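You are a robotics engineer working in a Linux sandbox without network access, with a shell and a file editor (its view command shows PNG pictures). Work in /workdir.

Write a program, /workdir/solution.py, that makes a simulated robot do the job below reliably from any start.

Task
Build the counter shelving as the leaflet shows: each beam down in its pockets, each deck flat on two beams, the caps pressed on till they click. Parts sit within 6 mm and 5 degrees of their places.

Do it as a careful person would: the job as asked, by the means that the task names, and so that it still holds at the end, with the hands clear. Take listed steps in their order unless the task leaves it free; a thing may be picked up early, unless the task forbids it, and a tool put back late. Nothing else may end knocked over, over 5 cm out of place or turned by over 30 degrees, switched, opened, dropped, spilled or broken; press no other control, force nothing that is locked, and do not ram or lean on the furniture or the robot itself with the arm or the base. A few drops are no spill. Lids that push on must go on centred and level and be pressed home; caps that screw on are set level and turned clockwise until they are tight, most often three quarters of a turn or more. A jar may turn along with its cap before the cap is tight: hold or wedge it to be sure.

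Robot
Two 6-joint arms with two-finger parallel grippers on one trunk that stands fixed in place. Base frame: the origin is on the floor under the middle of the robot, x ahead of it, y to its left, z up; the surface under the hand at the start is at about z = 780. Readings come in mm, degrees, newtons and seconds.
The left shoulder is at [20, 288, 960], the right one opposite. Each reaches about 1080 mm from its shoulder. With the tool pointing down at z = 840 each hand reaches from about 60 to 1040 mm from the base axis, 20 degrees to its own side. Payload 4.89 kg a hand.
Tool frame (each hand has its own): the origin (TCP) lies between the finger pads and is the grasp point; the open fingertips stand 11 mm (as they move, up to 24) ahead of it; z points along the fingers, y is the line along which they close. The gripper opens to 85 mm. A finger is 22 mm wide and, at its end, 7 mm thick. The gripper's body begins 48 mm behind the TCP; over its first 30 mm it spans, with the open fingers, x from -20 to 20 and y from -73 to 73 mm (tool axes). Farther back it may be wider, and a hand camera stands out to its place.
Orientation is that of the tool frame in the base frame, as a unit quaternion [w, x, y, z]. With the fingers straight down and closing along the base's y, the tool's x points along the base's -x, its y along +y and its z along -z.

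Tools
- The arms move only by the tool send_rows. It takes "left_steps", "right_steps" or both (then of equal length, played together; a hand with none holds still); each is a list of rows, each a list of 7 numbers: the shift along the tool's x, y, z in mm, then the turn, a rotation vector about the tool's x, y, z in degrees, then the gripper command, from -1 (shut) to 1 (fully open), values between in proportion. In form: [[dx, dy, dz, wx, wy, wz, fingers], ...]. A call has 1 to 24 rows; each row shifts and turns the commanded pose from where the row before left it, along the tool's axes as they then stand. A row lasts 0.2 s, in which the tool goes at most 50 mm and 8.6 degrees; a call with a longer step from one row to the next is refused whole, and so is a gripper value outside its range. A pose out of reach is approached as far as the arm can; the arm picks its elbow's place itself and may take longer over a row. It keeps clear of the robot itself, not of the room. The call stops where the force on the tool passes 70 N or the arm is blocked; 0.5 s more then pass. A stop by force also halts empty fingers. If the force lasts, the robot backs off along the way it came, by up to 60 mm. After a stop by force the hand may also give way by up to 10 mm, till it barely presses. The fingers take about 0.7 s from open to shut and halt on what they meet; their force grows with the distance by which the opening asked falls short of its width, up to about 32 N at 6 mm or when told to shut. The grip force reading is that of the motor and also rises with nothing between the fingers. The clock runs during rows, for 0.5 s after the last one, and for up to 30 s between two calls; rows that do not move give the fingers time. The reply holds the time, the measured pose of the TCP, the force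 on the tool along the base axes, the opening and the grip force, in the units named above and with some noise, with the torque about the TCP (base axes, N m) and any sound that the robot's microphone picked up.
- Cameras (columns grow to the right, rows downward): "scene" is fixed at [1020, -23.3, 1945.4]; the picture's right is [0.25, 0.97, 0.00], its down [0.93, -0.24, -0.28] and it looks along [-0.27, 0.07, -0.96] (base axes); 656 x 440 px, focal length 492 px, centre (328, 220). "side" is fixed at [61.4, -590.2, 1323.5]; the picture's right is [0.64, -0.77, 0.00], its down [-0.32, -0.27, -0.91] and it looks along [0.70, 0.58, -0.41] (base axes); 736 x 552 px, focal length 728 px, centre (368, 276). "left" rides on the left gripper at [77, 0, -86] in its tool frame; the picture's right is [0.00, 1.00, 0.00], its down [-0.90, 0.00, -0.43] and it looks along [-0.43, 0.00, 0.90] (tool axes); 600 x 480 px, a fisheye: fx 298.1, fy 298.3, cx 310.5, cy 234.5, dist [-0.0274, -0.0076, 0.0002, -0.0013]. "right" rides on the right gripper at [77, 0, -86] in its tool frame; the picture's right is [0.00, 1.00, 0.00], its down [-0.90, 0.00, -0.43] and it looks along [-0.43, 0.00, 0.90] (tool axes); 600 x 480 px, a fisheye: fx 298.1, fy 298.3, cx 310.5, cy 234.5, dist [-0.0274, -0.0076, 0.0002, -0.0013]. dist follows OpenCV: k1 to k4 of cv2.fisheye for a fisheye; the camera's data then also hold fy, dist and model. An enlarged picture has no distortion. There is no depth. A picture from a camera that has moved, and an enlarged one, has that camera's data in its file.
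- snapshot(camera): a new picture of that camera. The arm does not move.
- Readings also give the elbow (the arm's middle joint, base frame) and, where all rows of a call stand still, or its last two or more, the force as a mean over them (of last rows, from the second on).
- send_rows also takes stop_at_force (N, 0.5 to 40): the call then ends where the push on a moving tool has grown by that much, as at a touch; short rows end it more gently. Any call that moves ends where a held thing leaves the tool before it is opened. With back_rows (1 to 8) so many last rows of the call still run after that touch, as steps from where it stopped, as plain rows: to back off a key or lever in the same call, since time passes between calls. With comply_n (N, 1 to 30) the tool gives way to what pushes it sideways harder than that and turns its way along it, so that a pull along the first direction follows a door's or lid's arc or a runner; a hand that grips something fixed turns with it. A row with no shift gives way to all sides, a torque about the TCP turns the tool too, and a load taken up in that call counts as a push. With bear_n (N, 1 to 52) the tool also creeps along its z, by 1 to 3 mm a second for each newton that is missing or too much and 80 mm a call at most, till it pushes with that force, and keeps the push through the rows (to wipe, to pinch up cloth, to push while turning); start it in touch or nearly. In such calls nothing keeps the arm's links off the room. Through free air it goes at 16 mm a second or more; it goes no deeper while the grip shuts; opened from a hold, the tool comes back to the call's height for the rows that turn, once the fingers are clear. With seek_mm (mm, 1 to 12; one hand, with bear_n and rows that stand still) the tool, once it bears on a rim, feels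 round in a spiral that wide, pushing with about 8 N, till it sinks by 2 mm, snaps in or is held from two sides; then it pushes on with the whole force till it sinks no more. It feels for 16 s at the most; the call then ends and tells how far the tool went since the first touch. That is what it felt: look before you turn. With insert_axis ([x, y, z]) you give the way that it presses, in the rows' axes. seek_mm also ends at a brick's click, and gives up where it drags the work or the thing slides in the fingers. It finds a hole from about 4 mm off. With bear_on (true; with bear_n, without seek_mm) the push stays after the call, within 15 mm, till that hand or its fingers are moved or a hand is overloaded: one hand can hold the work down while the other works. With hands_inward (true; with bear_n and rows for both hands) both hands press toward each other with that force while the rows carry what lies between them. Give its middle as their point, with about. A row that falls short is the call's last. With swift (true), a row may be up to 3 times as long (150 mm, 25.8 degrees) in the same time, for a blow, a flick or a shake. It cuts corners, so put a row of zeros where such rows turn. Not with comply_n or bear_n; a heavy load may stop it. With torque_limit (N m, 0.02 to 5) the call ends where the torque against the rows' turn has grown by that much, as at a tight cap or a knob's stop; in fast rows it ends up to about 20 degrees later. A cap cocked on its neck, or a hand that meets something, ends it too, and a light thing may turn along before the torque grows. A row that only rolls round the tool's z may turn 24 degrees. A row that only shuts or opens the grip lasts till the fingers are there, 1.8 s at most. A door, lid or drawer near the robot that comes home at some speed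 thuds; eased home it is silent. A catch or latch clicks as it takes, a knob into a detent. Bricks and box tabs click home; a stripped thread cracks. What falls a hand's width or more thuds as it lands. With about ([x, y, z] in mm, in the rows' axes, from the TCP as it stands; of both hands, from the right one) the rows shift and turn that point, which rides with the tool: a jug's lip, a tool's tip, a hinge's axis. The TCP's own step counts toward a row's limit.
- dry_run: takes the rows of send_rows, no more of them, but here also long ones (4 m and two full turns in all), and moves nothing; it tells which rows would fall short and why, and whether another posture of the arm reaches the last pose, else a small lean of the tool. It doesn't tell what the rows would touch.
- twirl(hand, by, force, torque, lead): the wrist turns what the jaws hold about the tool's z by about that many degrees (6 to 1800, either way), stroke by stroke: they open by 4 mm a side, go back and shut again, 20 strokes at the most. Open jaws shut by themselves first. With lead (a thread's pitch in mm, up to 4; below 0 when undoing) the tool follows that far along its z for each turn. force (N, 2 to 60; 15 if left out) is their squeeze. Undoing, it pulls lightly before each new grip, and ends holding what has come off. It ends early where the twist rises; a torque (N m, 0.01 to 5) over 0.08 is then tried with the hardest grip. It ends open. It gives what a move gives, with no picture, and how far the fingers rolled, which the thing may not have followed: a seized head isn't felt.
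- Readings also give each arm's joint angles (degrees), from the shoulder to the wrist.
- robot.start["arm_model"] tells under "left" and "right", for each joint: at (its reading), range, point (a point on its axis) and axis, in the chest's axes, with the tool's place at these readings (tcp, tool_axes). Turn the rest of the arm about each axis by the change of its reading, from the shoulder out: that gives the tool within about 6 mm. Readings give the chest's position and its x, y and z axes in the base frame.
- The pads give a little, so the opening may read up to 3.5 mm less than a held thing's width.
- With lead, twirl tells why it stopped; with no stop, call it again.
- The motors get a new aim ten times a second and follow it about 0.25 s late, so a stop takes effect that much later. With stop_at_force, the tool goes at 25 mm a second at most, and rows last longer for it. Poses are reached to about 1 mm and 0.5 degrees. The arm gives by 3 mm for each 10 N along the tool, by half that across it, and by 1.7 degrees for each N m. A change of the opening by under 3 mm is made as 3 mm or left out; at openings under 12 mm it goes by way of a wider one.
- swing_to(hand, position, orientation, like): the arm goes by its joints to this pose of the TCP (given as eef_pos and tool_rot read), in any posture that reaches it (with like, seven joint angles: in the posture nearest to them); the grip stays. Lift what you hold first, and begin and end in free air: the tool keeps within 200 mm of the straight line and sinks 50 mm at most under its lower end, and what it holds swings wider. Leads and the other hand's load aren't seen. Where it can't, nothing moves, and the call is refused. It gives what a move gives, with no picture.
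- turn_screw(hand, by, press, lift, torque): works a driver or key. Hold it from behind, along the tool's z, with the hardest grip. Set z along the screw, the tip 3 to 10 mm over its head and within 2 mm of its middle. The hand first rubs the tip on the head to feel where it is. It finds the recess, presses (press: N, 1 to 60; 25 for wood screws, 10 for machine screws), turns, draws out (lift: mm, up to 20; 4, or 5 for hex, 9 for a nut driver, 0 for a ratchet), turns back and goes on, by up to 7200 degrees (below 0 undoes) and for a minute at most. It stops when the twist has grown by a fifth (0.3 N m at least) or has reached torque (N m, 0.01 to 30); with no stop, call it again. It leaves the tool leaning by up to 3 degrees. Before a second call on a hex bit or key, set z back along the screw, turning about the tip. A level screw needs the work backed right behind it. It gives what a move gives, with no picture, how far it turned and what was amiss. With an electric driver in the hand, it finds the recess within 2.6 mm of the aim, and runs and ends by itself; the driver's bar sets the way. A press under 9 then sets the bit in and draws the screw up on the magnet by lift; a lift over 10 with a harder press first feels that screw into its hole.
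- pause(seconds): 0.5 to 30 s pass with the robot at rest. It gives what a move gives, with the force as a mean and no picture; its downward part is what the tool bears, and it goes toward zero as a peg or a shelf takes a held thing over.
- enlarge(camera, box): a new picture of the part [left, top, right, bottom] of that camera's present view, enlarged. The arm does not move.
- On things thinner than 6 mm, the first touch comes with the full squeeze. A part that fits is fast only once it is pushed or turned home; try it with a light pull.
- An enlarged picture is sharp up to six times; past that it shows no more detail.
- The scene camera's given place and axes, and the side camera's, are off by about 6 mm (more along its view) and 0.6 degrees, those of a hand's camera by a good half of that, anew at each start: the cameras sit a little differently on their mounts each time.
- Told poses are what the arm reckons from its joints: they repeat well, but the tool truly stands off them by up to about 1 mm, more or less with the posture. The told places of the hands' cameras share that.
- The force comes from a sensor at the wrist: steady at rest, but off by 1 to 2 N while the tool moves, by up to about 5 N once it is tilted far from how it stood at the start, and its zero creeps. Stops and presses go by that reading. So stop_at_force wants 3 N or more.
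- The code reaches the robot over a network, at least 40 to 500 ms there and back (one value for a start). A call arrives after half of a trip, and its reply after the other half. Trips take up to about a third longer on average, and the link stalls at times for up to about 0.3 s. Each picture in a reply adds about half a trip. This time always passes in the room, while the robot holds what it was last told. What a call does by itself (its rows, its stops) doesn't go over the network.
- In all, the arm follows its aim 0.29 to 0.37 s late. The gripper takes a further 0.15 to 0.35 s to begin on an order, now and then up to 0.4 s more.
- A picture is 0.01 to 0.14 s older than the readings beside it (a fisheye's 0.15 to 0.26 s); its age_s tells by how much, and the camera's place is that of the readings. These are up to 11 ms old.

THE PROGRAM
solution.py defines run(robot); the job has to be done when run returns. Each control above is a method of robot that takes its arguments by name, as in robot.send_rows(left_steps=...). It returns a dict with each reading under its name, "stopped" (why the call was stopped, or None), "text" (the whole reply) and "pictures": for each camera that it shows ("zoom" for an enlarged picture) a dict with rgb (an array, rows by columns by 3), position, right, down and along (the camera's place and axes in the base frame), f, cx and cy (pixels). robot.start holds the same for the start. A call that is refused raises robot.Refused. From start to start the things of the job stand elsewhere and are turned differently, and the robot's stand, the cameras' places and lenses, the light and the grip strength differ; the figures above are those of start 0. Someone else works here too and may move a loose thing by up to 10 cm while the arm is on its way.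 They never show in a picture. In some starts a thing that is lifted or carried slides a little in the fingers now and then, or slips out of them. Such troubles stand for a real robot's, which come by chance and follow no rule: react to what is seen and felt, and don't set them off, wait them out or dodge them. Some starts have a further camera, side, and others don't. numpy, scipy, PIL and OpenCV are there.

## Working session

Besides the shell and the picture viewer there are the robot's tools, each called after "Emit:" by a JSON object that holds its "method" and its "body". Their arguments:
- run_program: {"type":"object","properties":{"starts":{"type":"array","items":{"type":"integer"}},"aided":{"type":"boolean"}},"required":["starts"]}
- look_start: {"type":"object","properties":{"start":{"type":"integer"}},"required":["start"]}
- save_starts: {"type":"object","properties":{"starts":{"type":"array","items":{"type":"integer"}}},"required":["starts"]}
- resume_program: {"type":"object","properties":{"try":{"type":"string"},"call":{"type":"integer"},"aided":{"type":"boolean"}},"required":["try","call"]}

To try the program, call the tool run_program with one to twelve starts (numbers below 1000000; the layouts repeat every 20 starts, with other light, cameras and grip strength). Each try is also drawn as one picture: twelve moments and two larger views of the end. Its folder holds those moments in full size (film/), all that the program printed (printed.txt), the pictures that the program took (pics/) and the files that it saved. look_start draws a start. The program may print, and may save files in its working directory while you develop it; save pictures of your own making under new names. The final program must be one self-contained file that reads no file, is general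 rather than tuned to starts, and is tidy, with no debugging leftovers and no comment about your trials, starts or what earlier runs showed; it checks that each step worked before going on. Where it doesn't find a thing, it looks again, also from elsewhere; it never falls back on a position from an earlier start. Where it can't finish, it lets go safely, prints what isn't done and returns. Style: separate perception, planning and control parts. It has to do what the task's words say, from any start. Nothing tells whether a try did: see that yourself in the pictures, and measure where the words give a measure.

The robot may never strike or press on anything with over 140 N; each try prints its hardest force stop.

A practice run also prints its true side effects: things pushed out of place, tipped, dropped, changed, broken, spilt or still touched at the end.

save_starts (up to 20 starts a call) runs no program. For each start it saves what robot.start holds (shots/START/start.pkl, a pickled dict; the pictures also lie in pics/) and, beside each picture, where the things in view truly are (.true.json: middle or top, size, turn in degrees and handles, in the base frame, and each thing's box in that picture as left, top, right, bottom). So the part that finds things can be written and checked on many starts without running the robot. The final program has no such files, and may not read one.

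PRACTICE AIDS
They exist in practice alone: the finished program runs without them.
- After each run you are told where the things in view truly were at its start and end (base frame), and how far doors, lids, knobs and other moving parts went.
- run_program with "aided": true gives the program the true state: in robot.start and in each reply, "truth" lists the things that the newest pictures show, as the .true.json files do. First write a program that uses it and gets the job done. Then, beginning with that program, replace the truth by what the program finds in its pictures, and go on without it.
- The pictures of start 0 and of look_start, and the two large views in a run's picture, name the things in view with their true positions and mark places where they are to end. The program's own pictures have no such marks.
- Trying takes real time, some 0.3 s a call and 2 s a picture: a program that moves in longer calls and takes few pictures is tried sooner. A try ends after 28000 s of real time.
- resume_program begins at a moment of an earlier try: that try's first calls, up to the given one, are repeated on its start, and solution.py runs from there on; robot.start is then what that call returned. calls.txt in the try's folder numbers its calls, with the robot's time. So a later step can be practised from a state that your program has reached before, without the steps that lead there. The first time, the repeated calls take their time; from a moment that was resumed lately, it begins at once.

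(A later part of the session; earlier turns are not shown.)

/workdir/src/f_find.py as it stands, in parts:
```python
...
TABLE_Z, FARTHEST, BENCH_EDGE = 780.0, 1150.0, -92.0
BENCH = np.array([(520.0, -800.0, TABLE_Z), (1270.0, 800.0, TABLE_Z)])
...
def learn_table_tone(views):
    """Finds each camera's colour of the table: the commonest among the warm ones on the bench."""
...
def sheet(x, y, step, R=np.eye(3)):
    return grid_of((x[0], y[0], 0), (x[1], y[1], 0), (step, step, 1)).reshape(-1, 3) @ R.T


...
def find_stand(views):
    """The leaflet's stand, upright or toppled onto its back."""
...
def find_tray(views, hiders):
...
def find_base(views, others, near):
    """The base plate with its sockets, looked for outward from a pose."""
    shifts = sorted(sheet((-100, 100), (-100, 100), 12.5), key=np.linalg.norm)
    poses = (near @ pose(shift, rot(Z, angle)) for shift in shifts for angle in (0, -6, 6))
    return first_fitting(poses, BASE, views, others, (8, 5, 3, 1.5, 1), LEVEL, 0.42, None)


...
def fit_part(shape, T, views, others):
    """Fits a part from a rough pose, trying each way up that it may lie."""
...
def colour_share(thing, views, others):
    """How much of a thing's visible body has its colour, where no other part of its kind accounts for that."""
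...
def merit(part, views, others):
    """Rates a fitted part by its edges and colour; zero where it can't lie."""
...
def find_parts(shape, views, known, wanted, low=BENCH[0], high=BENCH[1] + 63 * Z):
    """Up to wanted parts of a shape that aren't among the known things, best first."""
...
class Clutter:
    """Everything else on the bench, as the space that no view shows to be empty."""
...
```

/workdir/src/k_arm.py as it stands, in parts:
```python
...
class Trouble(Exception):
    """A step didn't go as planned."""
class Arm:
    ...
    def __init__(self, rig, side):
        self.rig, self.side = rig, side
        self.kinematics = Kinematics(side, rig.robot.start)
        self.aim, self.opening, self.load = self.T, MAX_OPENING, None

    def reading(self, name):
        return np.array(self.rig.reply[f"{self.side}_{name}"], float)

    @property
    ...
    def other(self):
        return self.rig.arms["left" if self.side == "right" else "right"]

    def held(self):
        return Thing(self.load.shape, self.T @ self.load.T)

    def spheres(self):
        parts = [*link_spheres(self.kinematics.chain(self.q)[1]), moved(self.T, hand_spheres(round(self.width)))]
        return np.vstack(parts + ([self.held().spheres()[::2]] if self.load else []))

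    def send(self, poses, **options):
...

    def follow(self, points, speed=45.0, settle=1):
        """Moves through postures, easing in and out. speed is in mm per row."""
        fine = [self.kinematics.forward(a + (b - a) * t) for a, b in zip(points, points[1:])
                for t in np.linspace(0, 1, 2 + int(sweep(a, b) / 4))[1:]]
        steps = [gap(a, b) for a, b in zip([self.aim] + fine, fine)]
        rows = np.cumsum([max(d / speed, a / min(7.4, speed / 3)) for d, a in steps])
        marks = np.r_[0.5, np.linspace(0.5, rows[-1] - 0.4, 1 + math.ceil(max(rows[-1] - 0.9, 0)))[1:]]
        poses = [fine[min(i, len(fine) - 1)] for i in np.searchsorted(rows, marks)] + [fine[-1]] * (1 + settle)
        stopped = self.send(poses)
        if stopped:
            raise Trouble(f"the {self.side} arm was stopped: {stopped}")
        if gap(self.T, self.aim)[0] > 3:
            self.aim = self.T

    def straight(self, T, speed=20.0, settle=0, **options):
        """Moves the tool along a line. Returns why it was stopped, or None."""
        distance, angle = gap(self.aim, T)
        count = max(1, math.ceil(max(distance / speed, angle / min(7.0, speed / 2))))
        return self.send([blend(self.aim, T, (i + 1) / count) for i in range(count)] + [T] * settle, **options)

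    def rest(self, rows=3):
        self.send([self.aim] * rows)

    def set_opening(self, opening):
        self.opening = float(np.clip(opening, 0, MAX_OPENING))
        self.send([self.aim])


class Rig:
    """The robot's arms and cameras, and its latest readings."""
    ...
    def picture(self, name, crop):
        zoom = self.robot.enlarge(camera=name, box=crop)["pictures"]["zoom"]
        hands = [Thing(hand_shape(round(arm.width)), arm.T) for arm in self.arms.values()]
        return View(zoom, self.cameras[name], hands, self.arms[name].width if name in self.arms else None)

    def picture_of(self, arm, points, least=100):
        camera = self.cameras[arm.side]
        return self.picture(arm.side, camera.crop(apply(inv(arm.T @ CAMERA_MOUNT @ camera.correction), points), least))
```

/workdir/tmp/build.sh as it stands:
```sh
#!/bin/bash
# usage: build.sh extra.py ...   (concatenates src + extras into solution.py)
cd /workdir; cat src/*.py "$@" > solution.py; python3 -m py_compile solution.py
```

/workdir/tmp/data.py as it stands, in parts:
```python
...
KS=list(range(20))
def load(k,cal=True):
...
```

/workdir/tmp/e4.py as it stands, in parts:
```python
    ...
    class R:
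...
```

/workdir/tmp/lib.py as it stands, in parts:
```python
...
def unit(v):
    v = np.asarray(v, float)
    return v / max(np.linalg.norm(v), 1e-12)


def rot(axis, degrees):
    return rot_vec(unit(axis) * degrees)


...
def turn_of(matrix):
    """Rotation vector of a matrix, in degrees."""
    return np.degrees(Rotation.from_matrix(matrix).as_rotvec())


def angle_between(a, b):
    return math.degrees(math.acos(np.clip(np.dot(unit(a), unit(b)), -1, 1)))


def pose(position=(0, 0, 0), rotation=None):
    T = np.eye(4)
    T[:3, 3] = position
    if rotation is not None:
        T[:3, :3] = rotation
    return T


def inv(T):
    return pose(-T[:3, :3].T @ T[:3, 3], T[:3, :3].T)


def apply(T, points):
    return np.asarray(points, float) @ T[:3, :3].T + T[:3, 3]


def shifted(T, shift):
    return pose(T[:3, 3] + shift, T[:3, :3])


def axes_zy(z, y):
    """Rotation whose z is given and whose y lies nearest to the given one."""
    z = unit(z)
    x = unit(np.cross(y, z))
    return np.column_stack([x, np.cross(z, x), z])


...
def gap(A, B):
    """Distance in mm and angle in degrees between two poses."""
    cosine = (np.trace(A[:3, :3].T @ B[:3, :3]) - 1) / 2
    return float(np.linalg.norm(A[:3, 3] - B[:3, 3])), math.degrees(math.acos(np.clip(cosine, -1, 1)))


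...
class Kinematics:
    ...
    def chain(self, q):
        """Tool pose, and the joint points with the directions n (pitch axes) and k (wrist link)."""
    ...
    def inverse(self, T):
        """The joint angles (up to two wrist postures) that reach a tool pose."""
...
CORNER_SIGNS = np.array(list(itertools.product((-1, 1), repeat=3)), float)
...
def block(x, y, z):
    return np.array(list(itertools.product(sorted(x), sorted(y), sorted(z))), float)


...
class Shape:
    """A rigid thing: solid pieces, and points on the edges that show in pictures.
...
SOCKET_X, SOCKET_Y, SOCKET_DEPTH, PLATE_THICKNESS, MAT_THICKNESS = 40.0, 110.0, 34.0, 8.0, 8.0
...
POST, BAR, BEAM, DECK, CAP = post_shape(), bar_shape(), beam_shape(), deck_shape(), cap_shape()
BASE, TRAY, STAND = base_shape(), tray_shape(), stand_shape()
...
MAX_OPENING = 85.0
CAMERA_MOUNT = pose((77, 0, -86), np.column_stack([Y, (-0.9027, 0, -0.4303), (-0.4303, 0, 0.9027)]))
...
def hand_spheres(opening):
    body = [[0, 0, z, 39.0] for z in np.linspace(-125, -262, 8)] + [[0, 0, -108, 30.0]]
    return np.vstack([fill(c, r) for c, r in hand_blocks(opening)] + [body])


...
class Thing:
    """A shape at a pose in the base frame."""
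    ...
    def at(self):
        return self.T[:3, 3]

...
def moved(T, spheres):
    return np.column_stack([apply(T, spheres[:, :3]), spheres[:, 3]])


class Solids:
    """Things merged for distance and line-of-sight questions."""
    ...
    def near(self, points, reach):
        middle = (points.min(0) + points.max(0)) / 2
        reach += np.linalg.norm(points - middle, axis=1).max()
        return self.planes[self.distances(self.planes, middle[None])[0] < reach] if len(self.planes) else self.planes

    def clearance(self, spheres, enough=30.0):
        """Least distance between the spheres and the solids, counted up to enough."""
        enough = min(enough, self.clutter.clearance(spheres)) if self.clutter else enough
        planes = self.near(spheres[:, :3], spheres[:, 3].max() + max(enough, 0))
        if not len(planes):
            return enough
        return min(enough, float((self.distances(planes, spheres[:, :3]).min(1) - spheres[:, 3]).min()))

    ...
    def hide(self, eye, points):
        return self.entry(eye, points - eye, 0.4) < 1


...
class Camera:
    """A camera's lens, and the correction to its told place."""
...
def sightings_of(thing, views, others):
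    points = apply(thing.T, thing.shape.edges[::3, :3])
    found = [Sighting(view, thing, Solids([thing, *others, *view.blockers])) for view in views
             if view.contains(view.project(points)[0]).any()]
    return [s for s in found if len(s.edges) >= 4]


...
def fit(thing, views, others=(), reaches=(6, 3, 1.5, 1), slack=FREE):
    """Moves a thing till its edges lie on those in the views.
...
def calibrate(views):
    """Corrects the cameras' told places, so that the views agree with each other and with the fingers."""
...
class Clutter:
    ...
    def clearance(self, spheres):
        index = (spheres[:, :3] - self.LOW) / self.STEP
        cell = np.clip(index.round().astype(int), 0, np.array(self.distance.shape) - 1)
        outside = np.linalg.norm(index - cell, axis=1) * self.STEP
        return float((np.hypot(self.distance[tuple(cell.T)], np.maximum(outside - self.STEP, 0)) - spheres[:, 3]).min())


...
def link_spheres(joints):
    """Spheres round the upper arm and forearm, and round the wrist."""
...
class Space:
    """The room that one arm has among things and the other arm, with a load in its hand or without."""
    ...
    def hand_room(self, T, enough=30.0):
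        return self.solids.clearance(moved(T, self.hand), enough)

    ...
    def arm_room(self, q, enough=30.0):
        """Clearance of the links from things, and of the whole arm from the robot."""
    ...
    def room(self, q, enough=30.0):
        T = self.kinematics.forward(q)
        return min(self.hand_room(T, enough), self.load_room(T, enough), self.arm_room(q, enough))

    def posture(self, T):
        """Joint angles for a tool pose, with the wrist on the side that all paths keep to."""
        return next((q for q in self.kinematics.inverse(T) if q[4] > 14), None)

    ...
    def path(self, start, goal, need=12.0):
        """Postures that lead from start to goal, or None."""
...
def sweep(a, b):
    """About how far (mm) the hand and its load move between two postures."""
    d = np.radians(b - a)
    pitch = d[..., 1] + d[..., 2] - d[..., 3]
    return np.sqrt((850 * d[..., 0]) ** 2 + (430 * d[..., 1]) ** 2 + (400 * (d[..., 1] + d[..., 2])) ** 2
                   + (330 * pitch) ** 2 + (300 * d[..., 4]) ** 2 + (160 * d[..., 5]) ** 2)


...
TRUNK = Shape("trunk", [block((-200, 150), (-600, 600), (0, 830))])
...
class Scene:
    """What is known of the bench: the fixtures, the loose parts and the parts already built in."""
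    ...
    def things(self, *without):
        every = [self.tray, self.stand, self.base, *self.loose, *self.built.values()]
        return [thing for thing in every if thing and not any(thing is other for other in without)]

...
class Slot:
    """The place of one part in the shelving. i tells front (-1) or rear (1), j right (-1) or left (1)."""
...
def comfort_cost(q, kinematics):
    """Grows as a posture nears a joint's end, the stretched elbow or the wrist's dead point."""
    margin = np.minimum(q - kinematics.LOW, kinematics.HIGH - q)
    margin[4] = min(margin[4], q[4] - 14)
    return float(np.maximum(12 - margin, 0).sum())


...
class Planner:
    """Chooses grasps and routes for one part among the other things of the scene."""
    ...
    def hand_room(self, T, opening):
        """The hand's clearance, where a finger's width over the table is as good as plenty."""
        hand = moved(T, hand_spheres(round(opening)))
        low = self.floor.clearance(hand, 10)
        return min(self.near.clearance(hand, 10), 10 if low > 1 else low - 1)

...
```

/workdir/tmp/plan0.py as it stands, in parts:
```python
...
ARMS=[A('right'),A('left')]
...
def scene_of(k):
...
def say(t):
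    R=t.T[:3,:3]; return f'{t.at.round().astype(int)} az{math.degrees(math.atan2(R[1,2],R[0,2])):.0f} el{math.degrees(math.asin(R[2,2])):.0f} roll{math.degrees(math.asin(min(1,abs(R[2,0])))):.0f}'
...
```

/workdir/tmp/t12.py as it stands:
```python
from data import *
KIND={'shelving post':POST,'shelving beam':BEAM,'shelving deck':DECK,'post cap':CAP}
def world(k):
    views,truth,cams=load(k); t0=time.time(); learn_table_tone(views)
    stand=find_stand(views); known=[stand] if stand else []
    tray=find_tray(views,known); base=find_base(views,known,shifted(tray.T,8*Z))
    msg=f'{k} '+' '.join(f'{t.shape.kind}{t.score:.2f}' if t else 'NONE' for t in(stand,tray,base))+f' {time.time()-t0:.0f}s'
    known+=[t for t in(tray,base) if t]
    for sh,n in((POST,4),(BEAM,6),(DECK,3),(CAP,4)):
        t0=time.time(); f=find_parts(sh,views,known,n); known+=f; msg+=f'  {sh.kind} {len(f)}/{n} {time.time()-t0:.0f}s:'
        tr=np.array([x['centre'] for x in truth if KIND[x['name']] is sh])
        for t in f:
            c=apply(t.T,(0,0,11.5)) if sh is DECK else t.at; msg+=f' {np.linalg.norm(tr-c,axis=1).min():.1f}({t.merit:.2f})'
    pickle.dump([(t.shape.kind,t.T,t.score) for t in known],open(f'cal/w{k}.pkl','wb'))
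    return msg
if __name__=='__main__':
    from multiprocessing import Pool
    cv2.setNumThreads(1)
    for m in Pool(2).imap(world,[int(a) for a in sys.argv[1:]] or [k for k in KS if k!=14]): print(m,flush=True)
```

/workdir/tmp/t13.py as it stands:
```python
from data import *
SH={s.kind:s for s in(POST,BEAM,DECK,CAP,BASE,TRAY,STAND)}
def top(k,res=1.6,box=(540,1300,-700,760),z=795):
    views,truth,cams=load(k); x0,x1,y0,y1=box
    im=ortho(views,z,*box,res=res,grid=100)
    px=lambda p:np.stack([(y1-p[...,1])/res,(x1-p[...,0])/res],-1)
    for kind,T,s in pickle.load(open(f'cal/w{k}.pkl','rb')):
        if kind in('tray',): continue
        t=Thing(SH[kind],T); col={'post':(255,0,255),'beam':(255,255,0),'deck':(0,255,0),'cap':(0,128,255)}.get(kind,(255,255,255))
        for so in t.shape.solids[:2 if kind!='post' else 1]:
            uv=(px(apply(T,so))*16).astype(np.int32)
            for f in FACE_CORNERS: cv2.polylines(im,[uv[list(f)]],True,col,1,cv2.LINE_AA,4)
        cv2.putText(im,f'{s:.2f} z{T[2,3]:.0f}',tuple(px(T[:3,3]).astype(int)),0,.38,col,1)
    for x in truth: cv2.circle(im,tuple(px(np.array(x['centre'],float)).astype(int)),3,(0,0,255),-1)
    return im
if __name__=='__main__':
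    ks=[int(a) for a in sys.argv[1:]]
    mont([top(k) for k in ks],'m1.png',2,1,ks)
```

```bash
cd /workdir
cat > src/i_views.py <<'EOF'


# ---------------------------------------------------------------- planning: viewpoints

# For the left hand, mirrored for the right: the eye, the place on the bench that it looks at, and its roll.
OVERVIEW = [((640, -40, 1180), (790, 240), 45), ((660, 110, 1170), (790, 100), 0), ((690, 420, 1170), (820, 380), -5),
            ((760, 660, 1140), (830, 350), -60), ((870, 540, 1150), (990, 210), -65), ((780, 280, 1200), (970, 260), 0)]
OVERVIEW_CROP, BENCH_MIDDLE = [130, 5, 490, 355], 75.0
VIEW_DISTANCE = {"post": 230.0, "beam": 200.0, "deck": 210.0, "cap": 170.0}


def camera_aim(eye, target, roll):
    """The tool pose that puts the hand's camera at eye, with the target clear of the fingers."""
    z = unit(np.subtract(target, eye))
    y = unit(np.cross(z, rot(Z, roll) @ Y))
    return pose(eye, np.column_stack([np.cross(y, z), y, z]) @ rot(X, -13)) @ inv(CAMERA_MOUNT)


def overview_postures(space, side):
    s = 1 if side == "left" else -1
    for (x, y, z), (target_x, target_y), roll in OVERVIEW:
        T = camera_aim((x, BENCH_MIDDLE + s * y, z), (target_x, BENCH_MIDDLE + s * target_y, TABLE_Z + 10), s * roll)
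        postures = (space.posture(shifted(T, back * unit((-1, 0.3 * s, 0)))) for back in (0, 30, 60, 100))
        yield from itertools.islice((q for q in postures if q is not None and q[2] > 20), 1)


def viewpoints(space, start, points, hiders, distance, eyes=()):
    """Postures from which the hand's camera sees most of the points from a new side, best first, with their costs."""
    target, options = points.mean(0), []
    for height, bearing, far in itertools.product((82, 65, 48, 32, 20), range(0, 360, 30), (0, 70, 150)):
        way = rot(Z, bearing) @ rot(Y, -height) @ X
        eye = target + (distance + far) * way
        seen = 1 - hiders.hide(eye, points).mean()
        cost = 100 * (1 - seen) + 0.12 * far + 0.3 * max(60 - height, 0)
        cost += sum(1.2 * max(32 - angle_between(way, other - target), 0) for other in eyes)
        for roll in (-90, -45, 0, 45, 90) if seen > 0.1 else ():
            q = space.posture(camera_aim(eye, target, roll))
            if q is not None:
                options.append((cost + 0.02 * sweep(start, q) + comfort_cost(q, space.kinematics), q))
    return ((cost, q) for cost, q in sorted(options, key=lambda option: option[0]) if space.room(q) > 14)
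EOF
cat > src/m_watch.py <<'EOF'


# ---------------------------------------------------------------- control: keeping the scene up to date

COUNTS = {POST: 4, BEAM: 6, DECK: 3, CAP: 4}
UNKNOWN_BENCH = Shape("bench", [block((560, 1500), (-1200, 1200), (0, TABLE_Z + 265))])


class Lookout:
    """Moves the hands' cameras about and keeps the scene true to what they show."""

    def __init__(self, rig):
        self.rig, self.scene = rig, None

    def solids(self):
        return self.scene.solids() if self.scene else Solids([Thing(UNKNOWN_BENCH, np.eye(4)), Thing(TRUNK, np.eye(4))])

    def overview(self, sides=("right", "left")):
        views = []
        for arm in (self.rig.arms[side] for side in sides):
            arm.other.park(self.solids())
            for q in overview_postures(arm.space(self.solids()), arm.side):
                if arm.go(q, self.solids()):
                    views.append(self.rig.picture(arm.side, OVERVIEW_CROP))
        return views

    def survey(self):
        """Calibrates the cameras and finds everything on the bench."""
        for arm in self.rig.arms.values():
            arm.straight(shifted(arm.aim, max(TABLE_Z + 370 - arm.aim[2, 3], 0) * Z), 40.0)
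        views = self.overview()
        calibrate(views)
        learn_table_tone(views)
        stand = find_stand(views)
        known = [stand] if stand else []
        tray = find_tray(views, known)
        base = tray and find_base(views, known, shifted(tray.T, PLATE_THICKNESS * Z))
        if not base:
            raise Trouble("the base plate wasn't found")
        scene = Scene(tray, stand, base)
        for shape in COUNTS:
            scene.loose += find_parts(shape, views, scene.things(), COUNTS[shape])
        scene.clutter, self.scene = Clutter(views, scene.things(), tray), scene

    def missing(self, shape):
        return COUNTS[shape] - sum(thing.shape is shape for thing in self.scene.things())

    def view(self, arms, points, distance, earlier=(), subject=None):
        """A picture of some points from the best new side that one of the arms can reach, or None."""
        hiders, options = Solids(self.scene.things(subject)), []
        for arm in arms:
            space = Space(arm.kinematics, self.solids(), arm.parked_other, arm.opening, arm.load)
            found = viewpoints(space, arm.q, points, hiders, distance, [view.eye for view in earlier])
            options += [(cost, arm, q) for cost, q in itertools.islice(found, 3)]
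        for _, arm, q in sorted(options, key=lambda option: option[0]):
            arm.other.park(self.solids())
            if arm.go(q, self.solids()):
                return self.rig.picture_of(arm, np.vstack([points + 28 * corner for corner in CORNER_SIGNS]))
        return None

    def views(self, arms, points, distance, count, subject=None):
        views = []
        for _ in range(count):
            views += filter(None, [self.view(arms, points, distance, views, subject)])
        return views

    def inspect(self, part, arm):
        """Looks closely at a loose part. Tells whether it lies where it was thought to."""
        points = part.spheres()[::1 + len(part.shape.spheres) // 24, :3]
        views = self.views([arm], points, VIEW_DISTANCE[part.shape.kind], 2, part)
        others = self.scene.things(part)
        tries = [fit(part, views, others), fit_part(part.shape, part.T, views, others)]
        merits = [merit(tried, views, others) for tried in tries]
        log("inspect", part.shape.kind, part.at, merits, [gap(t.T, part.T) for t in tries])
        if max(merits) > 0.45:
            part.T = tries[int(merits[1] > merits[0] + 0.01)].T
            self.refresh(views, part)
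            return True
        self.scene.loose.remove(part)
        self.search_near(part.at, part.shape, views)
        return False

    def refresh(self, views, *without):
        """Fits the loose parts that these views show well, and forgets those that have gone."""
        for part in [part for part in self.scene.loose if not any(part is other for other in without)]:
            others = self.scene.things(part)
            shown = [len(s.edges) for s in sightings_of(part, views, others)]
            if sum(shown) > 0.3 * len(part.shape.edges):
                fitted = fit(part, views, others, slack=np.array([3.0, 3.0, 3.0, 4.0, 4.0, 4.0]))
                if fitted.score > 0.55 and len(shown) > 1:
                    part.T = fitted.T
                elif fitted.score < 0.35 and colour_share(part, views, others) < 0.4:
                    log("gone", part.shape.kind, part.at, fitted.score)
                    self.scene.loose.remove(part)

    def search_near(self, place, shape, views=()):
        """Looks for missing parts within a good hand's length of a place."""
        points = place * (1, 1, 0) + sheet((-150, 150), (-150, 150), 75) + (TABLE_Z + 30) * Z
        views = [*views, *self.views(list(self.rig.arms.values()), points, 330.0, 3)]
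        self.refresh(views)
        low, high = np.maximum(place - 260, BENCH[0]), np.minimum(place + 260, BENCH[1])
        for kind in sorted(COUNTS, key=lambda kind: kind is not shape):
            if self.missing(kind) > 0:
                self.scene.loose += find_parts(kind, views, self.scene.things(), self.missing(kind),
                                               np.r_[low[:2], TABLE_Z], np.r_[high[:2], TABLE_Z + 63])
EOF
python3 - <<'EOF'
p='/workdir/src/k_arm.py'; s=open(p).read()
s=s.replace('''        self.aim, self.opening, self.load = self.T, MAX_OPENING, None
''','''        self.aim, self.opening, self.load = self.T, MAX_OPENING, None
        self.shoulder = self.kinematics.base * self.kinematics.flip
        resting = pose((400, 450 if side == "left" else -450, TABLE_Z + 370), np.diag([-1.0, 1.0, -1.0]))
        self.resting = next(q for q in self.kinematics.inverse(resting) if q[4] > 0)
''')
s=s.replace('''    def spheres(self):
        parts = [*link_spheres(self.kinematics.chain(self.q)[1]), moved(self.T, hand_spheres(round(self.width)))]
        return np.vstack(parts + ([self.held().spheres()[::2]] if self.load else []))
''','''    def spheres(self, q):
        T, joints = self.kinematics.chain(q)
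        return np.vstack([*link_spheres(joints), moved(T, hand_spheres(round(MAX_OPENING))[::4])])

    @functools.cached_property
    def parked_other(self):
        return self.other.spheres(self.other.resting)

    def space(self, solids):
        return Space(self.kinematics, solids, self.other.spheres(self.other.q), self.width, self.load)

    def go(self, q, solids, speed=45.0):
        """Goes round the solids to a posture. Tells whether there was a way."""
        points = self.space(solids).path(self.q, q)
        if points:
            self.follow(points, speed)
        return bool(points)

    def park(self, solids):
        if sweep(self.q, self.resting) > 30 and not self.go(self.resting, solids):
            raise Trouble(f"the {self.side} arm has no way back")
''')
s=s.replace("def follow(self, points, speed=45.0, settle=1):","def follow(self, points, speed=45.0, settle=2):")
open(p,'w').write(s)
EOF
cat > tmp/dev.py <<'EOF'


import pickle, os, time
LOG = []
def _fmt(v):
    if isinstance(v, np.ndarray) and v.shape == (4, 4): return _fmt(np.r_[v[:3, 3], turn_of(v[:3, :3])])
    if isinstance(v, (np.ndarray, list, tuple)): return '[' + ' '.join(_fmt(x) for x in v) + ']'
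    if isinstance(v, (float, np.floating)): return f'{v:.2f}' if abs(v) < 10 else f'{v:.1f}'
    return str(v)
RIG = []
def log(*a):
    with open('log.txt', 'a') as f:
        f.write((f'c{RIG[0].ncall} p{RIG[0].npic} t{RIG[0].reply["time_s"]:.0f} ' if RIG else '') + ' '.join(_fmt(x) for x in a) + '\n')
_init, _call, _pic = Rig.__init__, Rig.call, Rig.picture
def _i(s, robot):
    s.ncall = s.npic = 0; s.truth = None; _init(s, robot); RIG[:] = [s]
def _c(s, control, **k):
    s.ncall += 1; r = _call(s, control, **k)
    snd = [l for l in r['text'].split('\n') if 'sound' in l.lower() or 'heard' in l.lower()]
    if snd or r['stopped']: log('   reply', r['stopped'], snd)
    return r
def _p(s, name, crop):
    s.ncall += 1; s.npic += 1; v = _pic(s, name, crop)
    pickle.dump((name, v.opening, [b.T for b in v.blockers], [a.width for a in s.arms.values()]), open(f'v{s.npic:03d}.pkl', 'wb'))
    return v
Rig.__init__, Rig.call, Rig.picture = _i, _c, _p
SHAPES = {s.kind: s for s in (POST, BEAM, DECK, CAP, BASE, TRAY, STAND)}
def dump(rig, scene, name='state.pkl', clutter=False):
    pickle.dump({'cams': {n: (c.correction, c.table_tone) for n, c in rig.cameras.items()},
                 'things': [t and (t.shape.kind, t.T) for t in [scene.tray, scene.stand, scene.base] + scene.loose],
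                 'built': [((s.shape.kind, s.i, s.j, s.level), t.T) for s, t in scene.built.items()],
                 'clutter': scene.clutter.distance.astype(np.float16) if clutter else None}, open(name, 'wb'))
def restore(rig, name, first=None):
    d = pickle.load(open(name, 'rb'))
    for n, (c, t) in d['cams'].items():
        if rig: rig.cameras[n].correction, rig.cameras[n].table_tone = c, t
    th = [t and Thing(SHAPES[t[0]], t[1]) for t in d['things']]
    sc = Scene(*th[:3]); sc.loose = th[3:]; sc.clutter = Clutter.__new__(Clutter)
    sc.clutter.distance = (pickle.load(open(first, 'rb')) if first else d)['clutter'].astype(np.float32)
    sc.built = {Slot(SHAPES[k], i, j, l): Thing(SHAPES[k], T) for (k, i, j, l), T in d['built']}
    return sc
EOF
cat > tmp/e5.py <<'EOF'

def run(robot):
    rig=Rig(robot); lk=Lookout(rig); lk.survey(); sc=lk.scene
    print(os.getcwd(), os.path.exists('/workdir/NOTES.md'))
    rig.arms['left'].park(sc.solids()); dump(rig,sc,'state0.pkl',True)
    for t in sc.things(): log(t.shape.kind,t.T,t.merit)
    arm=rig.arms['right']
    post=max((t for t in sc.loose if t.shape is POST),key=lambda t:t.at[1])
    lk.inspect(post,arm); log(post.T); dump(rig,sc,'state1.pkl',True)
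    ax=post.T[:3,2]*np.sign(post.T[0,2]); P=post.at+105*ax+7*Z
    z=rot(Z,50)@rot(Y,40)@X; R=axes_zy(z,np.cross(z,Z))
    if R[2,0]<0: R=R@rot(Z,180)
    T=pose(P-(24.5*z-11*R[:,0]),R); arm.set_opening(0)
    sp=arm.space(sc.solids()); q=sp.posture(shifted(T,25*Z)); log('q',q,sp.room(q))
    arm.go(q,sc.solids()); log('f',arm.force)
    s=arm.straight(shifted(T,-6*Z),3,stop_at_force=5); log(s,arm.T[:3,3]-T[:3,3],arm.force,rig.reply['text'])
    arm.rest(3); log(arm.T[:3,3]-T[:3,3],arm.force)
    for i in range(3):
        s=arm.straight(shifted(arm.aim,np.array([-5,-40,0])),8); log(s,arm.T[:3,3]-T[:3,3],arm.force,arm.reading('wrist_torque'))
        rig.picture('scene',[270,150,400,280])
EOF
tmp/build.sh tmp/dev.py tmp/e5.py
```

```text
(no output)
```

Emit:
{"method": "run_program", "body": {"starts": [0]}}

```text
start 0: the program crashed; ended at 83 s after 34 calls; force stops 0; side effects: none; picture: runs/011_start0/film.png
truly, at the start (base frame, mm): shelving post middle [956.0, -131.0, 794.0], turned -108.0 degrees; shelving post middle [980.0, 3.0, 789.0], turned -117.0 degrees; shelving post middle [726.0, -234.0, 821.0], turned 72.0 degrees; shelving post middle [866.0, -162.0, 825.0], turned 68.0 degrees; shelving beam middle [781.0, -230.0, 799.0], turned -90.0 degrees; shelving beam middle [747.0, -230.0, 799.0], turned -90.0 degrees; shelving beam middle [854.0, -363.0, 791.0], turned 0.0 degrees; shelving beam middle [681.0, -230.0, 799.0], turned -90.0 degrees; shelving beam middle [648.0, -230.0, 799.0], turned -90.0 degrees; shelving beam middle [615.0, -230.0, 799.0], turned -90.0 degrees; shelving deck middle [649.0, 425.0, 806.0], turned -90.0 degrees; shelving deck middle [765.0, 425.0, 806.0], turned -90.0 degrees; shelving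 deck middle [953.0, 409.0, 803.0], turned -142.0 degrees; post cap middle [660.0, 281.0, 797.0], turned 12.0 degrees; post cap middle [700.0, 282.0, 797.0], turned -90.0 degrees; post cap middle [635.0, -82.0, 797.0], turned -90.0 degrees
truly, at the end (base frame, mm): shelving post middle [956.0, -131.0, 794.0], turned -108.0 degrees; shelving post middle [980.0, 3.0, 789.0], turned -117.0 degrees; shelving post middle [726.0, -234.0, 821.0], turned 72.0 degrees; shelving post middle [866.0, -162.0, 825.0], turned 68.0 degrees; shelving beam middle [781.0, -230.0, 799.0], turned -90.0 degrees; shelving beam middle [747.0, -230.0, 799.0], turned -90.0 degrees; shelving beam middle [854.0, -363.0, 791.0], turned 0.0 degrees; shelving beam middle [681.0, -230.0, 799.0], turned -90.0 degrees; shelving beam middle [648.0, -230.0, 799.0], turned -90.0 degrees; shelving beam middle [615.0, -230.0, 799.0], turned -90.0 degrees; shelving deck middle [649.0, 425.0, 806.0], turned -90.0 degrees; shelving deck middle [765.0, 425.0, 806.0], turned -90.0 degrees; shelving deck middle [953.0, 409.0, 803.0], turned -142.0 degrees; post cap middle [660.0, 281.0, 797.0], turned 12.0 degrees; post cap middle [700.0, 282.0, 797.0], turned -90.0 degrees; post cap middle [635.0, -82.0, 797.0], turned -90.0 degrees
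/workdir/runs/011_start0 True
AttributeError: 'NoneType' object has no attribute 'radians'

The above exception was the direct cause of the following exception:

Traceback (most recent call last):
  File "solution.py", line 1813, in run
    sp=arm.space(sc.solids()); q=sp.posture(shifted(T,25*Z)); log('q',q,sp.room(q))
                                                                        ~~~~~~~^^^
  File "solution.py", line 1109, in room
    T = self.kinematics.forward(q)
  File "solution.py", line 109, in forward
    return self.chain(q)[0]
           ~~~~~~~~~~^^^
  File "solution.py", line 93, in chain
    a, b, c, d, e, f = np.radians(q)
                       ~~~~~~~~~~^^^
TypeError: loop of ufunc does not support argument 0 of type NoneType which has no callable radians method
```

```bash
cd /workdir; cat runs/011_start0/log.txt | tail -4; cd tmp; cat > t19.py <<'EOF'
from plan0 import *
def presses(sc,post):
    pl=Planner(sc,post); out=[]
    for s in (-115,-90,-60,-30,0,30,60,90,115):
        P=apply(post.T,(0,0,s)); P[2]+=7
        for az,pitch,roll in itertools.product(range(-90,121,15),(20,30,45,60,75,90),(0,45,-45,90,-90)):
            z=rot(Z,az)@rot(Y,pitch)@X; R=axes_zy(z,rot(Z,az)@Y)
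            if (rot(Z,az)@X+Z)@R[:,0]<0: R=R@rot(Z,180)
            R=R@rot(Z,roll)
            tips=np.array([(a,b,24.3) for a in(-11,11) for b in(-6.6,6.6)])@R.T; low=tips[tips[:,2]<tips[:,2].min()+1].mean(0)
            T=pose(P-low,R)
            for arm in ARMS:
                sp=pl.space(arm,0); q=sp.posture(T)
                if q is not None and pl.hand_room(T,0)>4 and sp.arm_room(q)>3: out.append((s,arm.side[0],az,pitch,roll))
    return out
for k in map(int,sys.argv[1:]):
    sc=scene_of(k); posts=[t for t in sc.loose if t.shape is POST]
    p=max(posts,key=lambda t:t.at[1] if t.at[0]>920 else -999); sc.loose=[t for t in sc.loose if t.shape is not POST]+[p]
    o=presses(sc,p); print(k,say(p),'stand y',sc.stand.at[1].round(),'ends',apply(p.T,[(0,0,-125),(0,0,125)])[:,:2].round().tolist())
    for s in sorted({x[0] for x in o}):
        for a in 'rl':
            l=[x for x in o if x[0]==s and x[1]==a]
            if l: print('   ',s,a,len(l),'roll0:',[x[2:4] for x in l if x[4]==0][:8],'other',[x[2:] for x in l if x[4]][:3])
EOF
python3 t19.py 0 7 19 4 13 16 17 2
```

```text
c29 p12 t72 cap [634.9 -82.3 797.7 -0.13 2.48 90.8] 0.75
c29 p12 t72 cap [660.2 280.3 797.7 91.0 9.23 8.24] 0.80
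c33 p14 t80 inspect post [979.0 3.93 789.7] [0.88 0.88] [[1.58 0.33] [1.58 179.8]]
c33 p14 t80 [980.2 3.11 789.0 53.2 -87.7 -88.3]
0 [979   4 790] az154 el1 roll1 stand y 100.0 ends [[1091.0, -51.0], [867.0, 60.0]]
    -30 r 3 roll0: [(60, 45)] other [(60, 45, -45), (60, 45, 90)]
    0 r 9 roll0: [] other [(60, 30, 45), (75, 30, 45), (75, 30, -45)]
    30 r 1 roll0: [] other [(75, 45, 45)]
7 [1010   46  787] az-117 el0 roll0 stand y 100.0 ends [[1067.0, 157.0], [953.0, -65.0]]
19 [976  20 787] az-84 el0 roll0 stand y 53.0 ends [[963.0, 144.0], [989.0, -104.0]]
4 [981 -43 790] az-11 el-1 roll1 stand y 51.0 ends [[858.0, -19.0], [1104.0, -67.0]]
    -30 r 7 roll0: [] other [(75, 45, 45), (75, 45, 90), (90, 20, 45)]
    0 r 10 roll0: [(75, 30), (75, 45)] other [(75, 30, 45), (75, 30, -45), (75, 30, 90)]
    30 r 3 roll0: [(60, 45)] other [(60, 45, 90), (75, 30, -45)]
    60 r 2 roll0: [] other [(60, 45, 90), (60, 45, -90)]
13 [1035  -98  791] az-45 el-1 roll2 stand y 51.0 ends [[947.0, -9.0], [1122.0, -187.0]]
    -30 r 9 roll0: [(60, 30), (75, 30)] other [(60, 30, -45), (60, 45, 90), (60, 45, -90)]
    0 r 10 roll0: [(45, 45), (60, 45)] other [(45, 45, 45), (45, 45, -45), (45, 45, 90)]
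    30 r 10 roll0: [(45, 45), (60, 30)] other [(30, 45, 45), (45, 45, 45), (45, 45, -45)]
    60 r 10 roll0: [(30, 45), (45, 45)] other [(30, 45, 45), (30, 45, -45), (30, 45, 90)]
    90 r 6 roll0: [(30, 45)] other [(15, 45, 45), (30, 45, 45), (30, 45, -45)]
16 [1047 -171  789] az144 el1 roll1 stand y 53.0 ends [[1149.0, -244.0], [946.0, -97.0]]
    -90 r 2 roll0: [] other [(15, 45, 90), (15, 45, -90)]
    -60 r 10 roll0: [(15, 45), (30, 45)] other [(15, 45, 45), (15, 45, -45), (15, 45, 90)]
    -30 r 20 roll0: [(15, 45), (30, 45), (45, 45), (60, 30)] other [(15, 45, 45), (15, 45, -45), (15, 45, 90)]
    0 r 27 roll0: [(30, 45), (30, 60), (45, 45), (45, 60), (60, 30), (60, 45)] other [(15, 45, 45), (15, 45, -45), (30, 45, 45)]
    30 r 30 roll0: [(30, 45), (30, 60), (45, 45), (45, 60), (60, 45), (60, 60), (75, 30), (75, 45)] other [(30, 45, 45), (30, 45, -45), (30, 60, 45)]
    60 r 22 roll0: [(45, 45), (45, 60), (60, 45), (60, 60), (75, 45), (75, 60)] other [(45, 45, 45), (45, 45, -45), (45, 60, 45)]
    90 r 12 roll0: [(60, 30), (60, 45), (75, 45), (75, 60), (90, 45)] other [(75, 30, -45), (75, 45, 45), (75, 60, 45)]
    115 r 10 roll0: [(75, 45), (90, 45), (90, 60)] other [(75, 45, 45), (75, 45, 90), (90, 30, 45)]
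17 [1001   69  789] az143 el1 roll1 stand y 153.0 ends [[1101.0, -7.0], [902.0, 145.0]]
2 [1002  -65  789] az-73 el-0 roll1 stand y 44.0 ends [[964.0, 55.0], [1039.0, -184.0]]
    60 r 3 roll0: [] other [(60, 45, -90), (75, 45, 90), (75, 45, -90)]
    90 r 5 roll0: [] other [(45, 45, -90), (60, 30, -45), (60, 45, 90)]
    115 r 14 roll0: [(60, 30), (60, 45)] other [(30, 45, 45), (30, 45, -90), (30, 60, 45)]
```

```bash
cd /workdir/tmp; cat > t20.py <<'EOF'
from plan0 import *
rng=np.random.default_rng(0)
def make(post,x):
    s,az,pitch,roll=x
    P=apply(post.T,(0,0,s)); P[2]+=7 if abs(post.T[2,0])<.7 else 10
    z=rot(Z,az)@rot(Y,pitch)@X; R=axes_zy(z,rot(Z,az)@Y)
    if (rot(Z,az)@X+Z)@R[:,0]<0: R=R@rot(Z,180)
    R=R@rot(Z,roll)
    tips=np.array([(a,b,24.3) for a in(-11,11) for b in(-6.6,6.6)])@R.T; low=tips[tips[:,2]<tips[:,2].min()+1].mean(0)
    return pose(P-low,R)
def job(k):
    sc=scene_of(k); posts=[t for t in sc.loose if t.shape is POST]
    p=max(posts,key=lambda t:t.at[1] if t.at[0]>920 else -999); sc.loose=[t for t in sc.loose if t.shape is not POST]+[p]
    pl=Planner(sc,p); arm=ARMS[0]; sp=pl.space(arm,0); res={1:[],-1:[]}
    for i in range(40000):
        x=rng.uniform((-120,0,10,-100),(120,120,80,100)); T=make(p,x)
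        for q in arm.kinematics.inverse(T):
            if abs(q[4])<14: continue
            hand=moved(T,hand_spheres(0)); r=pl.near.clearance(hand,15)
            if r>-3 and pl.floor.clearance(hand)>2: res[int(np.sign(q[4]))].append((min(r,sp.arm_room(q)),*x,q[2]))
    msg=f"{k} {say(p)} sy {sc.stand.at[1]:.0f}"
    for sg in(1,-1):
        a=np.array(sorted(res[sg],reverse=True)).reshape(-1,6); g=a[a[:,0]>3]
        msg+=f'\n   sign {sg} n>3: {len(g)}'+(f' s {g[:,1].min():.0f}..{g[:,1].max():.0f}' if len(g) else '')+(f' best {a[0].round(0)}' if len(a) else '')
    return msg
from multiprocessing import Pool
for m in Pool(2).imap(job,[k for k in KS if k not in(14,18)]): print(m,flush=True)
EOF
export OMP_NUM_THREADS=1; time python3 t20.py
```

```text
0 [979   4 790] az154 el1 roll1 sy 100
   sign 1 n>3: 604 s -118..50 best [15. 26. 77. 40. 72. 30.]
   sign -1 n>3: 0 best [  1. -33.  38.  17.  29.  10.]
1 [1010 -113  788] az95 el1 roll0 sy 46
   sign 1 n>3: 2998 s -120..13 best [ 15.   3.  81.  31. -86.  22.]
   sign -1 n>3: 61 s -120..-60 best [  15. -117.   18.   34.   66.    7.]
2 [1002  -65  789] az-73 el-0 roll1 sy 44
   sign 1 n>3: 563 s 31..120 best [ 15. 120.  74.  37. -58.  15.]
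   sign -1 n>3: 1 s 118..118 best [ 12. 118.  24.  26. -98.   7.]
3 [1003 -123  788] az-73 el-0 roll1 sy 92
   sign 1 n>3: 5580 s -82..120 best [ 15. 120.  16.  45. -86.  54.]
   sign -1 n>3: 170 s 13..120 best [15. 95. 15. 31. 24. 12.]
4 [981 -43 790] az-11 el-1 roll1 sy 51
   sign 1 n>3: 669 s -61..104 best [ 15.  85.  49.  36. -82.  19.]
   sign -1 n>3: 1 s 17..17 best [ 5. 17. 43. 18. 45. 12.]
5 [ 978 -166  789] az-61 el-1 roll1 sy 53
   sign 1 n>3: 10148 s -120..120 best [ 15. 120.  55.  39. -41.  43.]
   sign -1 n>3: 545 s -103..120 best [ 15. 117.  14.  31.  49.  17.]
6 [1009  -96  791] az-89 el-0 roll1 sy 59
   sign 1 n>3: 5415 s -83..120 best [ 15. 120.  22.  56.  99.  52.]
   sign -1 n>3: 160 s -16..119 best [ 15. 118.  27.  33.  -0.   6.]
7 [1010   46  787] az-117 el0 roll0 sy 100
   sign 1 n>3: 0
   sign -1 n>3: 0
8 [977 -38 788] az147 el1 roll0 sy 106
   sign 1 n>3: 2392 s -120..62 best [ 15.  34.  66.  43. -99.  47.]
   sign -1 n>3: 44 s -73..41 best [ 15. -23.  34.  25.  32.   8.]
9 [979  -4 789] az-60 el-1 roll2 sy 52
   sign 1 n>3: 1086 s -48..120 best [ 15. 120.  54.  44.  13.  29.]
   sign -1 n>3: 8 s 55..117 best [12. 55. 42. 18. 49.  7.]
10 [ 926 -104  804] az127 el2 roll88 sy -43
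   sign 1 n>3: 1780 s -120..22 best [15. -8. 99. 29. 80.  7.]
   sign -1 n>3: 119 s -120..-51 best [ 15. -90.  44.  28.  52.   9.]
11 [ 998 -195  790] az-71 el-0 roll1 sy 52
   sign 1 n>3: 10530 s -120..120 best [ 15. 120.  47.  65. -98.  17.]
   sign -1 n>3: 637 s -119..119 best [ 15. 118.   4.  31.  55.  19.]
12 [ 937 -131  805] az107 el2 roll88 sy -44
   sign 1 n>3: 3520 s -120..49 best [15. 22. 90. 34. 76. 37.]
   sign -1 n>3: 438 s -120..-32 best [ 15. -48.  49.  26.  69.  24.]
13 [1035  -98  791] az-45 el-1 roll2 sy 51
   sign 1 n>3: 1539 s -69..120 best [ 15. 120.  27.  39.  89.   9.]
   sign -1 n>3: 6 s -9..30 best [ 7. 30. 25. 18. 33.  8.]
15 [1002 -198  787] az-92 el-0 roll2 sy -56
   sign 1 n>3: 2094 s 2..120 best [ 15. 120.  57.  44. -35.  53.]
   sign -1 n>3: 61 s 84..120 best [ 15. 118.  30.  32.  64.  20.]
16 [1047 -171  789] az144 el1 roll1 sy 53
   sign 1 n>3: 4010 s -109..120 best [ 15.  64.  50.  57. -20.  40.]
   sign -1 n>3: 12 s 29..108 best [ 8. 79. 34. 30. 77. 20.]
17 [1001   69  789] az143 el1 roll1 sy 153
   sign 1 n>3: 48 s -50..42 best [ 15. -19.  57.  36.  10.  11.]
   sign -1 n>3: 0
19 [976  20 787] az-84 el0 roll0 sy 53
   sign 1 n>3: 0 best [  0. 119.  78.  29.  87.  29.]
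   sign -1 n>3: 0
real	2m40.300s
user	5m14.464s
sys	0m0.230s
```

```bash
cd /workdir; tail -3 runs/011_start0/calls.txt; cat > tmp/e5.py <<'EOF'

def run(robot):
    rig=Rig(robot); rig.cameras={n:Camera(p) for n,p in pickle.load(open('/workdir/shots/0/start.pkl','rb'))['pictures'].items()}
    lk=Lookout(rig); sc=lk.scene=restore(rig,'/workdir/runs/011_start0/state1.pkl')
    arm=rig.arms['right']
    post=max((t for t in sc.loose if t.shape is POST),key=lambda t:t.at[1])
    ax=post.T[:3,2]*np.sign(post.T[0,2]); P=post.at+35*ax+7*Z
    z=rot(Z,60)@rot(Y,43)@X; R=axes_zy(z,np.cross(z,Z))
    if R[2,0]<0: R=R@rot(Z,180)
    T=pose(P-(24.3*z-11*R[:,0]),R); arm.set_opening(0)
    sp=arm.space(sc.solids()); q=sp.posture(shifted(T,20*Z)); log('q',q,sp.room(q))
    log(arm.go(q,sc.solids())); log('f',arm.force)
    s=arm.straight(shifted(T,-6*Z),3,stop_at_force=5); log(s,arm.T[:3,3]-T[:3,3],arm.force,rig.reply['text'])
    arm.rest(3); log(arm.T[:3,3]-T[:3,3],arm.force)
    rig.picture('scene',[220,170,370,290])
    for i in range(4):
        s=arm.straight(shifted(arm.aim,np.array([-2,-40,0])),8); log(s,arm.T[:3,3]-T[:3,3],arm.force,arm.reading('wrist_torque'))
        rig.picture('scene',[220,170,370,290])
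EOF
python3 - <<'EOF'
p='/workdir/src/k_arm.py'; s=open(p).read()
s=s.replace("self.aim, self.opening, self.load = self.T, MAX_OPENING, None","self.aim, self.opening, self.load = self.T, min(self.width, MAX_OPENING), None")
open(p,'w').write(s)
p='/workdir/tmp/dev.py'; s=open(p).read()
s=s.replace('''    s.ncall = s.npic = 0; s.truth = None; _init(s, robot); RIG[:] = [s]''','''    s.ncall = s.npic = 0
    k = os.getcwd().split('start')[-1].split('_')[0]
    if 'arm_model' not in robot.start or not robot.start.get('pictures') or 'left' not in robot.start['pictures']:
        first = pickle.load(open('/workdir/shots/0/start.pkl', 'rb')); d = '/workdir/runs/' + RESUMED + '/pics/000_'
        import json
        robot.start['arm_model'] = first['arm_model']
        robot.start['pictures'] = {n: dict(json.load(open(d + n + '.json')), rgb=cv2.imread(d + n + '.png')) for n in ('left', 'right', 'scene')}
    _init(s, robot); RIG[:] = [s]''')
open(p,'w').write(s)
EOF
sed -i "s/^    rig=Rig(robot); rig.cameras=.*/    rig=Rig(robot)/; 1i RESUMED='011_start0'" tmp/e5.py; tmp/build.sh tmp/dev.py tmp/e5.py
```

```text
32 80.3 s send_rows
33 80.6 s enlarge
34 83.3 s send_rows
```

Emit:
{"method": "resume_program", "body": {"try": "011_start0", "call": 33}}

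```text
start 0: the program crashed; ended at 81 s after 0 calls; force stops 0; side effects: none; picture: runs/012_start0/film.png
truly, at the start (base frame, mm): shelving post middle [956.0, -131.0, 794.0], turned -108.0 degrees; shelving post middle [980.0, 3.0, 789.0], turned -117.0 degrees; shelving post middle [726.0, -234.0, 821.0], turned 72.0 degrees; shelving post middle [866.0, -162.0, 825.0], turned 68.0 degrees; shelving beam middle [781.0, -230.0, 799.0], turned -90.0 degrees; shelving beam middle [747.0, -230.0, 799.0], turned -90.0 degrees; shelving beam middle [854.0, -363.0, 791.0], turned 0.0 degrees; shelving beam middle [681.0, -230.0, 799.0], turned -90.0 degrees; shelving beam middle [648.0, -230.0, 799.0], turned -90.0 degrees; shelving beam middle [615.0, -230.0, 799.0], turned -90.0 degrees; shelving deck middle [649.0, 425.0, 806.0], turned -90.0 degrees; shelving deck middle [765.0, 425.0, 806.0], turned -90.0 degrees; shelving deck middle [953.0, 409.0, 803.0], turned -142.0 degrees; post cap middle [660.0, 281.0, 797.0], turned 12.0 degrees; post cap middle [700.0, 282.0, 797.0], turned -90.0 degrees; post cap middle [635.0, -82.0, 797.0], turned -90.0 degrees
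truly, at the end (base frame, mm): shelving post middle [956.0, -131.0, 794.0], turned -108.0 degrees; shelving post middle [980.0, 3.0, 789.0], turned -117.0 degrees; shelving post middle [726.0, -234.0, 821.0], turned 72.0 degrees; shelving post middle [866.0, -162.0, 825.0], turned 68.0 degrees; shelving beam middle [781.0, -230.0, 799.0], turned -90.0 degrees; shelving beam middle [747.0, -230.0, 799.0], turned -90.0 degrees; shelving beam middle [854.0, -363.0, 791.0], turned 0.0 degrees; shelving beam middle [681.0, -230.0, 799.0], turned -90.0 degrees; shelving beam middle [648.0, -230.0, 799.0], turned -90.0 degrees; shelving beam middle [615.0, -230.0, 799.0], turned -90.0 degrees; shelving deck middle [649.0, 425.0, 806.0], turned -90.0 degrees; shelving deck middle [765.0, 425.0, 806.0], turned -90.0 degrees; shelving deck middle [953.0, 409.0, 803.0], turned -142.0 degrees; post cap middle [660.0, 281.0, 797.0], turned 12.0 degrees; post cap middle [700.0, 282.0, 797.0], turned -90.0 degrees; post cap middle [635.0, -82.0, 797.0], turned -90.0 degrees
Traceback (most recent call last):
  File "solution.py", line 1811, in run
    lk=Lookout(rig); sc=lk.scene=restore(rig,'/workdir/runs/011_start0/state1.pkl')
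                                 ~~~~~~~^^^^^^^^^^^^^^^^^^^^^^^^^^^^^^^^^^^^^^^^^^^
  File "solution.py", line 1801, in restore
    if rig: rig.cameras[n].correction, rig.cameras[n].table_tone = c, t
            ~~~~~~~~~~~^^^
KeyError: 'side'
```

```bash
cd /workdir; python3 - <<'EOF'
p='/workdir/tmp/dev.py'; s=open(p).read()
i=s.index("    k = os.getcwd()"); j=s.index("    _init(s, robot)")
s=s[:i]+s[j:]
s=s.replace("        if rig: rig.cameras","        if rig and n in rig.cameras: rig.cameras")
s+='''def resumed(robot, name):
    import json
    first = pickle.load(open('/workdir/shots/0/start.pkl', 'rb')); d = '/workdir/runs/' + name + '/pics/000_'
    st = dict(robot.pause(seconds=0.5)); st['arm_model'] = robot.start.get('arm_model', first['arm_model'])
    st['pictures'] = {n: dict(json.load(open(d + n + '.json')), rgb=cv2.imread(d + n + '.png')) for n in ('left', 'right', 'scene')}
    robot.start = st
    return Rig(robot)
'''
open(p,'w').write(s)
EOF
sed -i "1d; s/^    rig=Rig(robot)/    rig=resumed(robot,'011_start0')/" tmp/e5.py; tmp/build.sh tmp/dev.py tmp/e5.py
```

```text
(no output)
```

Emit:
{"method": "resume_program", "body": {"try": "011_start0", "call": 33}}

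```text
start 0: the program ran to its end; ended at 102 s after 14 calls; force stops 0; side effects: post is still touched; picture: runs/013_start0/film.png
truly, at the start (base frame, mm): shelving post middle [956.0, -131.0, 794.0], turned -108.0 degrees; shelving post middle [980.0, 3.0, 789.0], turned -117.0 degrees; shelving post middle [726.0, -234.0, 821.0], turned 72.0 degrees; shelving post middle [866.0, -162.0, 825.0], turned 68.0 degrees; shelving beam middle [781.0, -230.0, 799.0], turned -90.0 degrees; shelving beam middle [747.0, -230.0, 799.0], turned -90.0 degrees; shelving beam middle [854.0, -363.0, 791.0], turned 0.0 degrees; shelving beam middle [681.0, -230.0, 799.0], turned -90.0 degrees; shelving beam middle [648.0, -230.0, 799.0], turned -90.0 degrees; shelving beam middle [615.0, -230.0, 799.0], turned -90.0 degrees; shelving deck middle [649.0, 425.0, 806.0], turned -90.0 degrees; shelving deck middle [765.0, 425.0, 806.0], turned -90.0 degrees; shelving deck middle [953.0, 409.0, 803.0], turned -142.0 degrees; post cap middle [660.0, 281.0, 797.0], turned 12.0 degrees; post cap middle [700.0, 282.0, 797.0], turned -90.0 degrees; post cap middle [635.0, -82.0, 797.0], turned -90.0 degrees
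truly, at the end (base frame, mm): shelving post middle [954.0, -140.0, 794.0], turned -132.0 degrees; shelving post middle [979.0, 4.0, 789.0], turned -117.0 degrees; shelving post middle [726.0, -234.0, 821.0], turned 72.0 degrees; shelving post middle [866.0, -167.0, 825.0], turned 65.0 degrees; shelving beam middle [781.0, -230.0, 799.0], turned -90.0 degrees; shelving beam middle [747.0, -230.0, 799.0], turned -90.0 degrees; shelving beam middle [854.0, -363.0, 791.0], turned 0.0 degrees; shelving beam middle [681.0, -230.0, 799.0], turned -90.0 degrees; shelving beam middle [648.0, -230.0, 799.0], turned -90.0 degrees; shelving beam middle [615.0, -230.0, 799.0], turned -90.0 degrees; shelving deck middle [649.0, 425.0, 806.0], turned -90.0 degrees; shelving deck middle [765.0, 425.0, 806.0], turned -90.0 degrees; shelving deck middle [953.0, 409.0, 803.0], turned -142.0 degrees; post cap middle [660.0, 281.0, 797.0], turned 12.0 degrees; post cap middle [700.0, 282.0, 797.0], turned -90.0 degrees; post cap middle [635.0, -82.0, 797.0], turned -90.0 degrees
```

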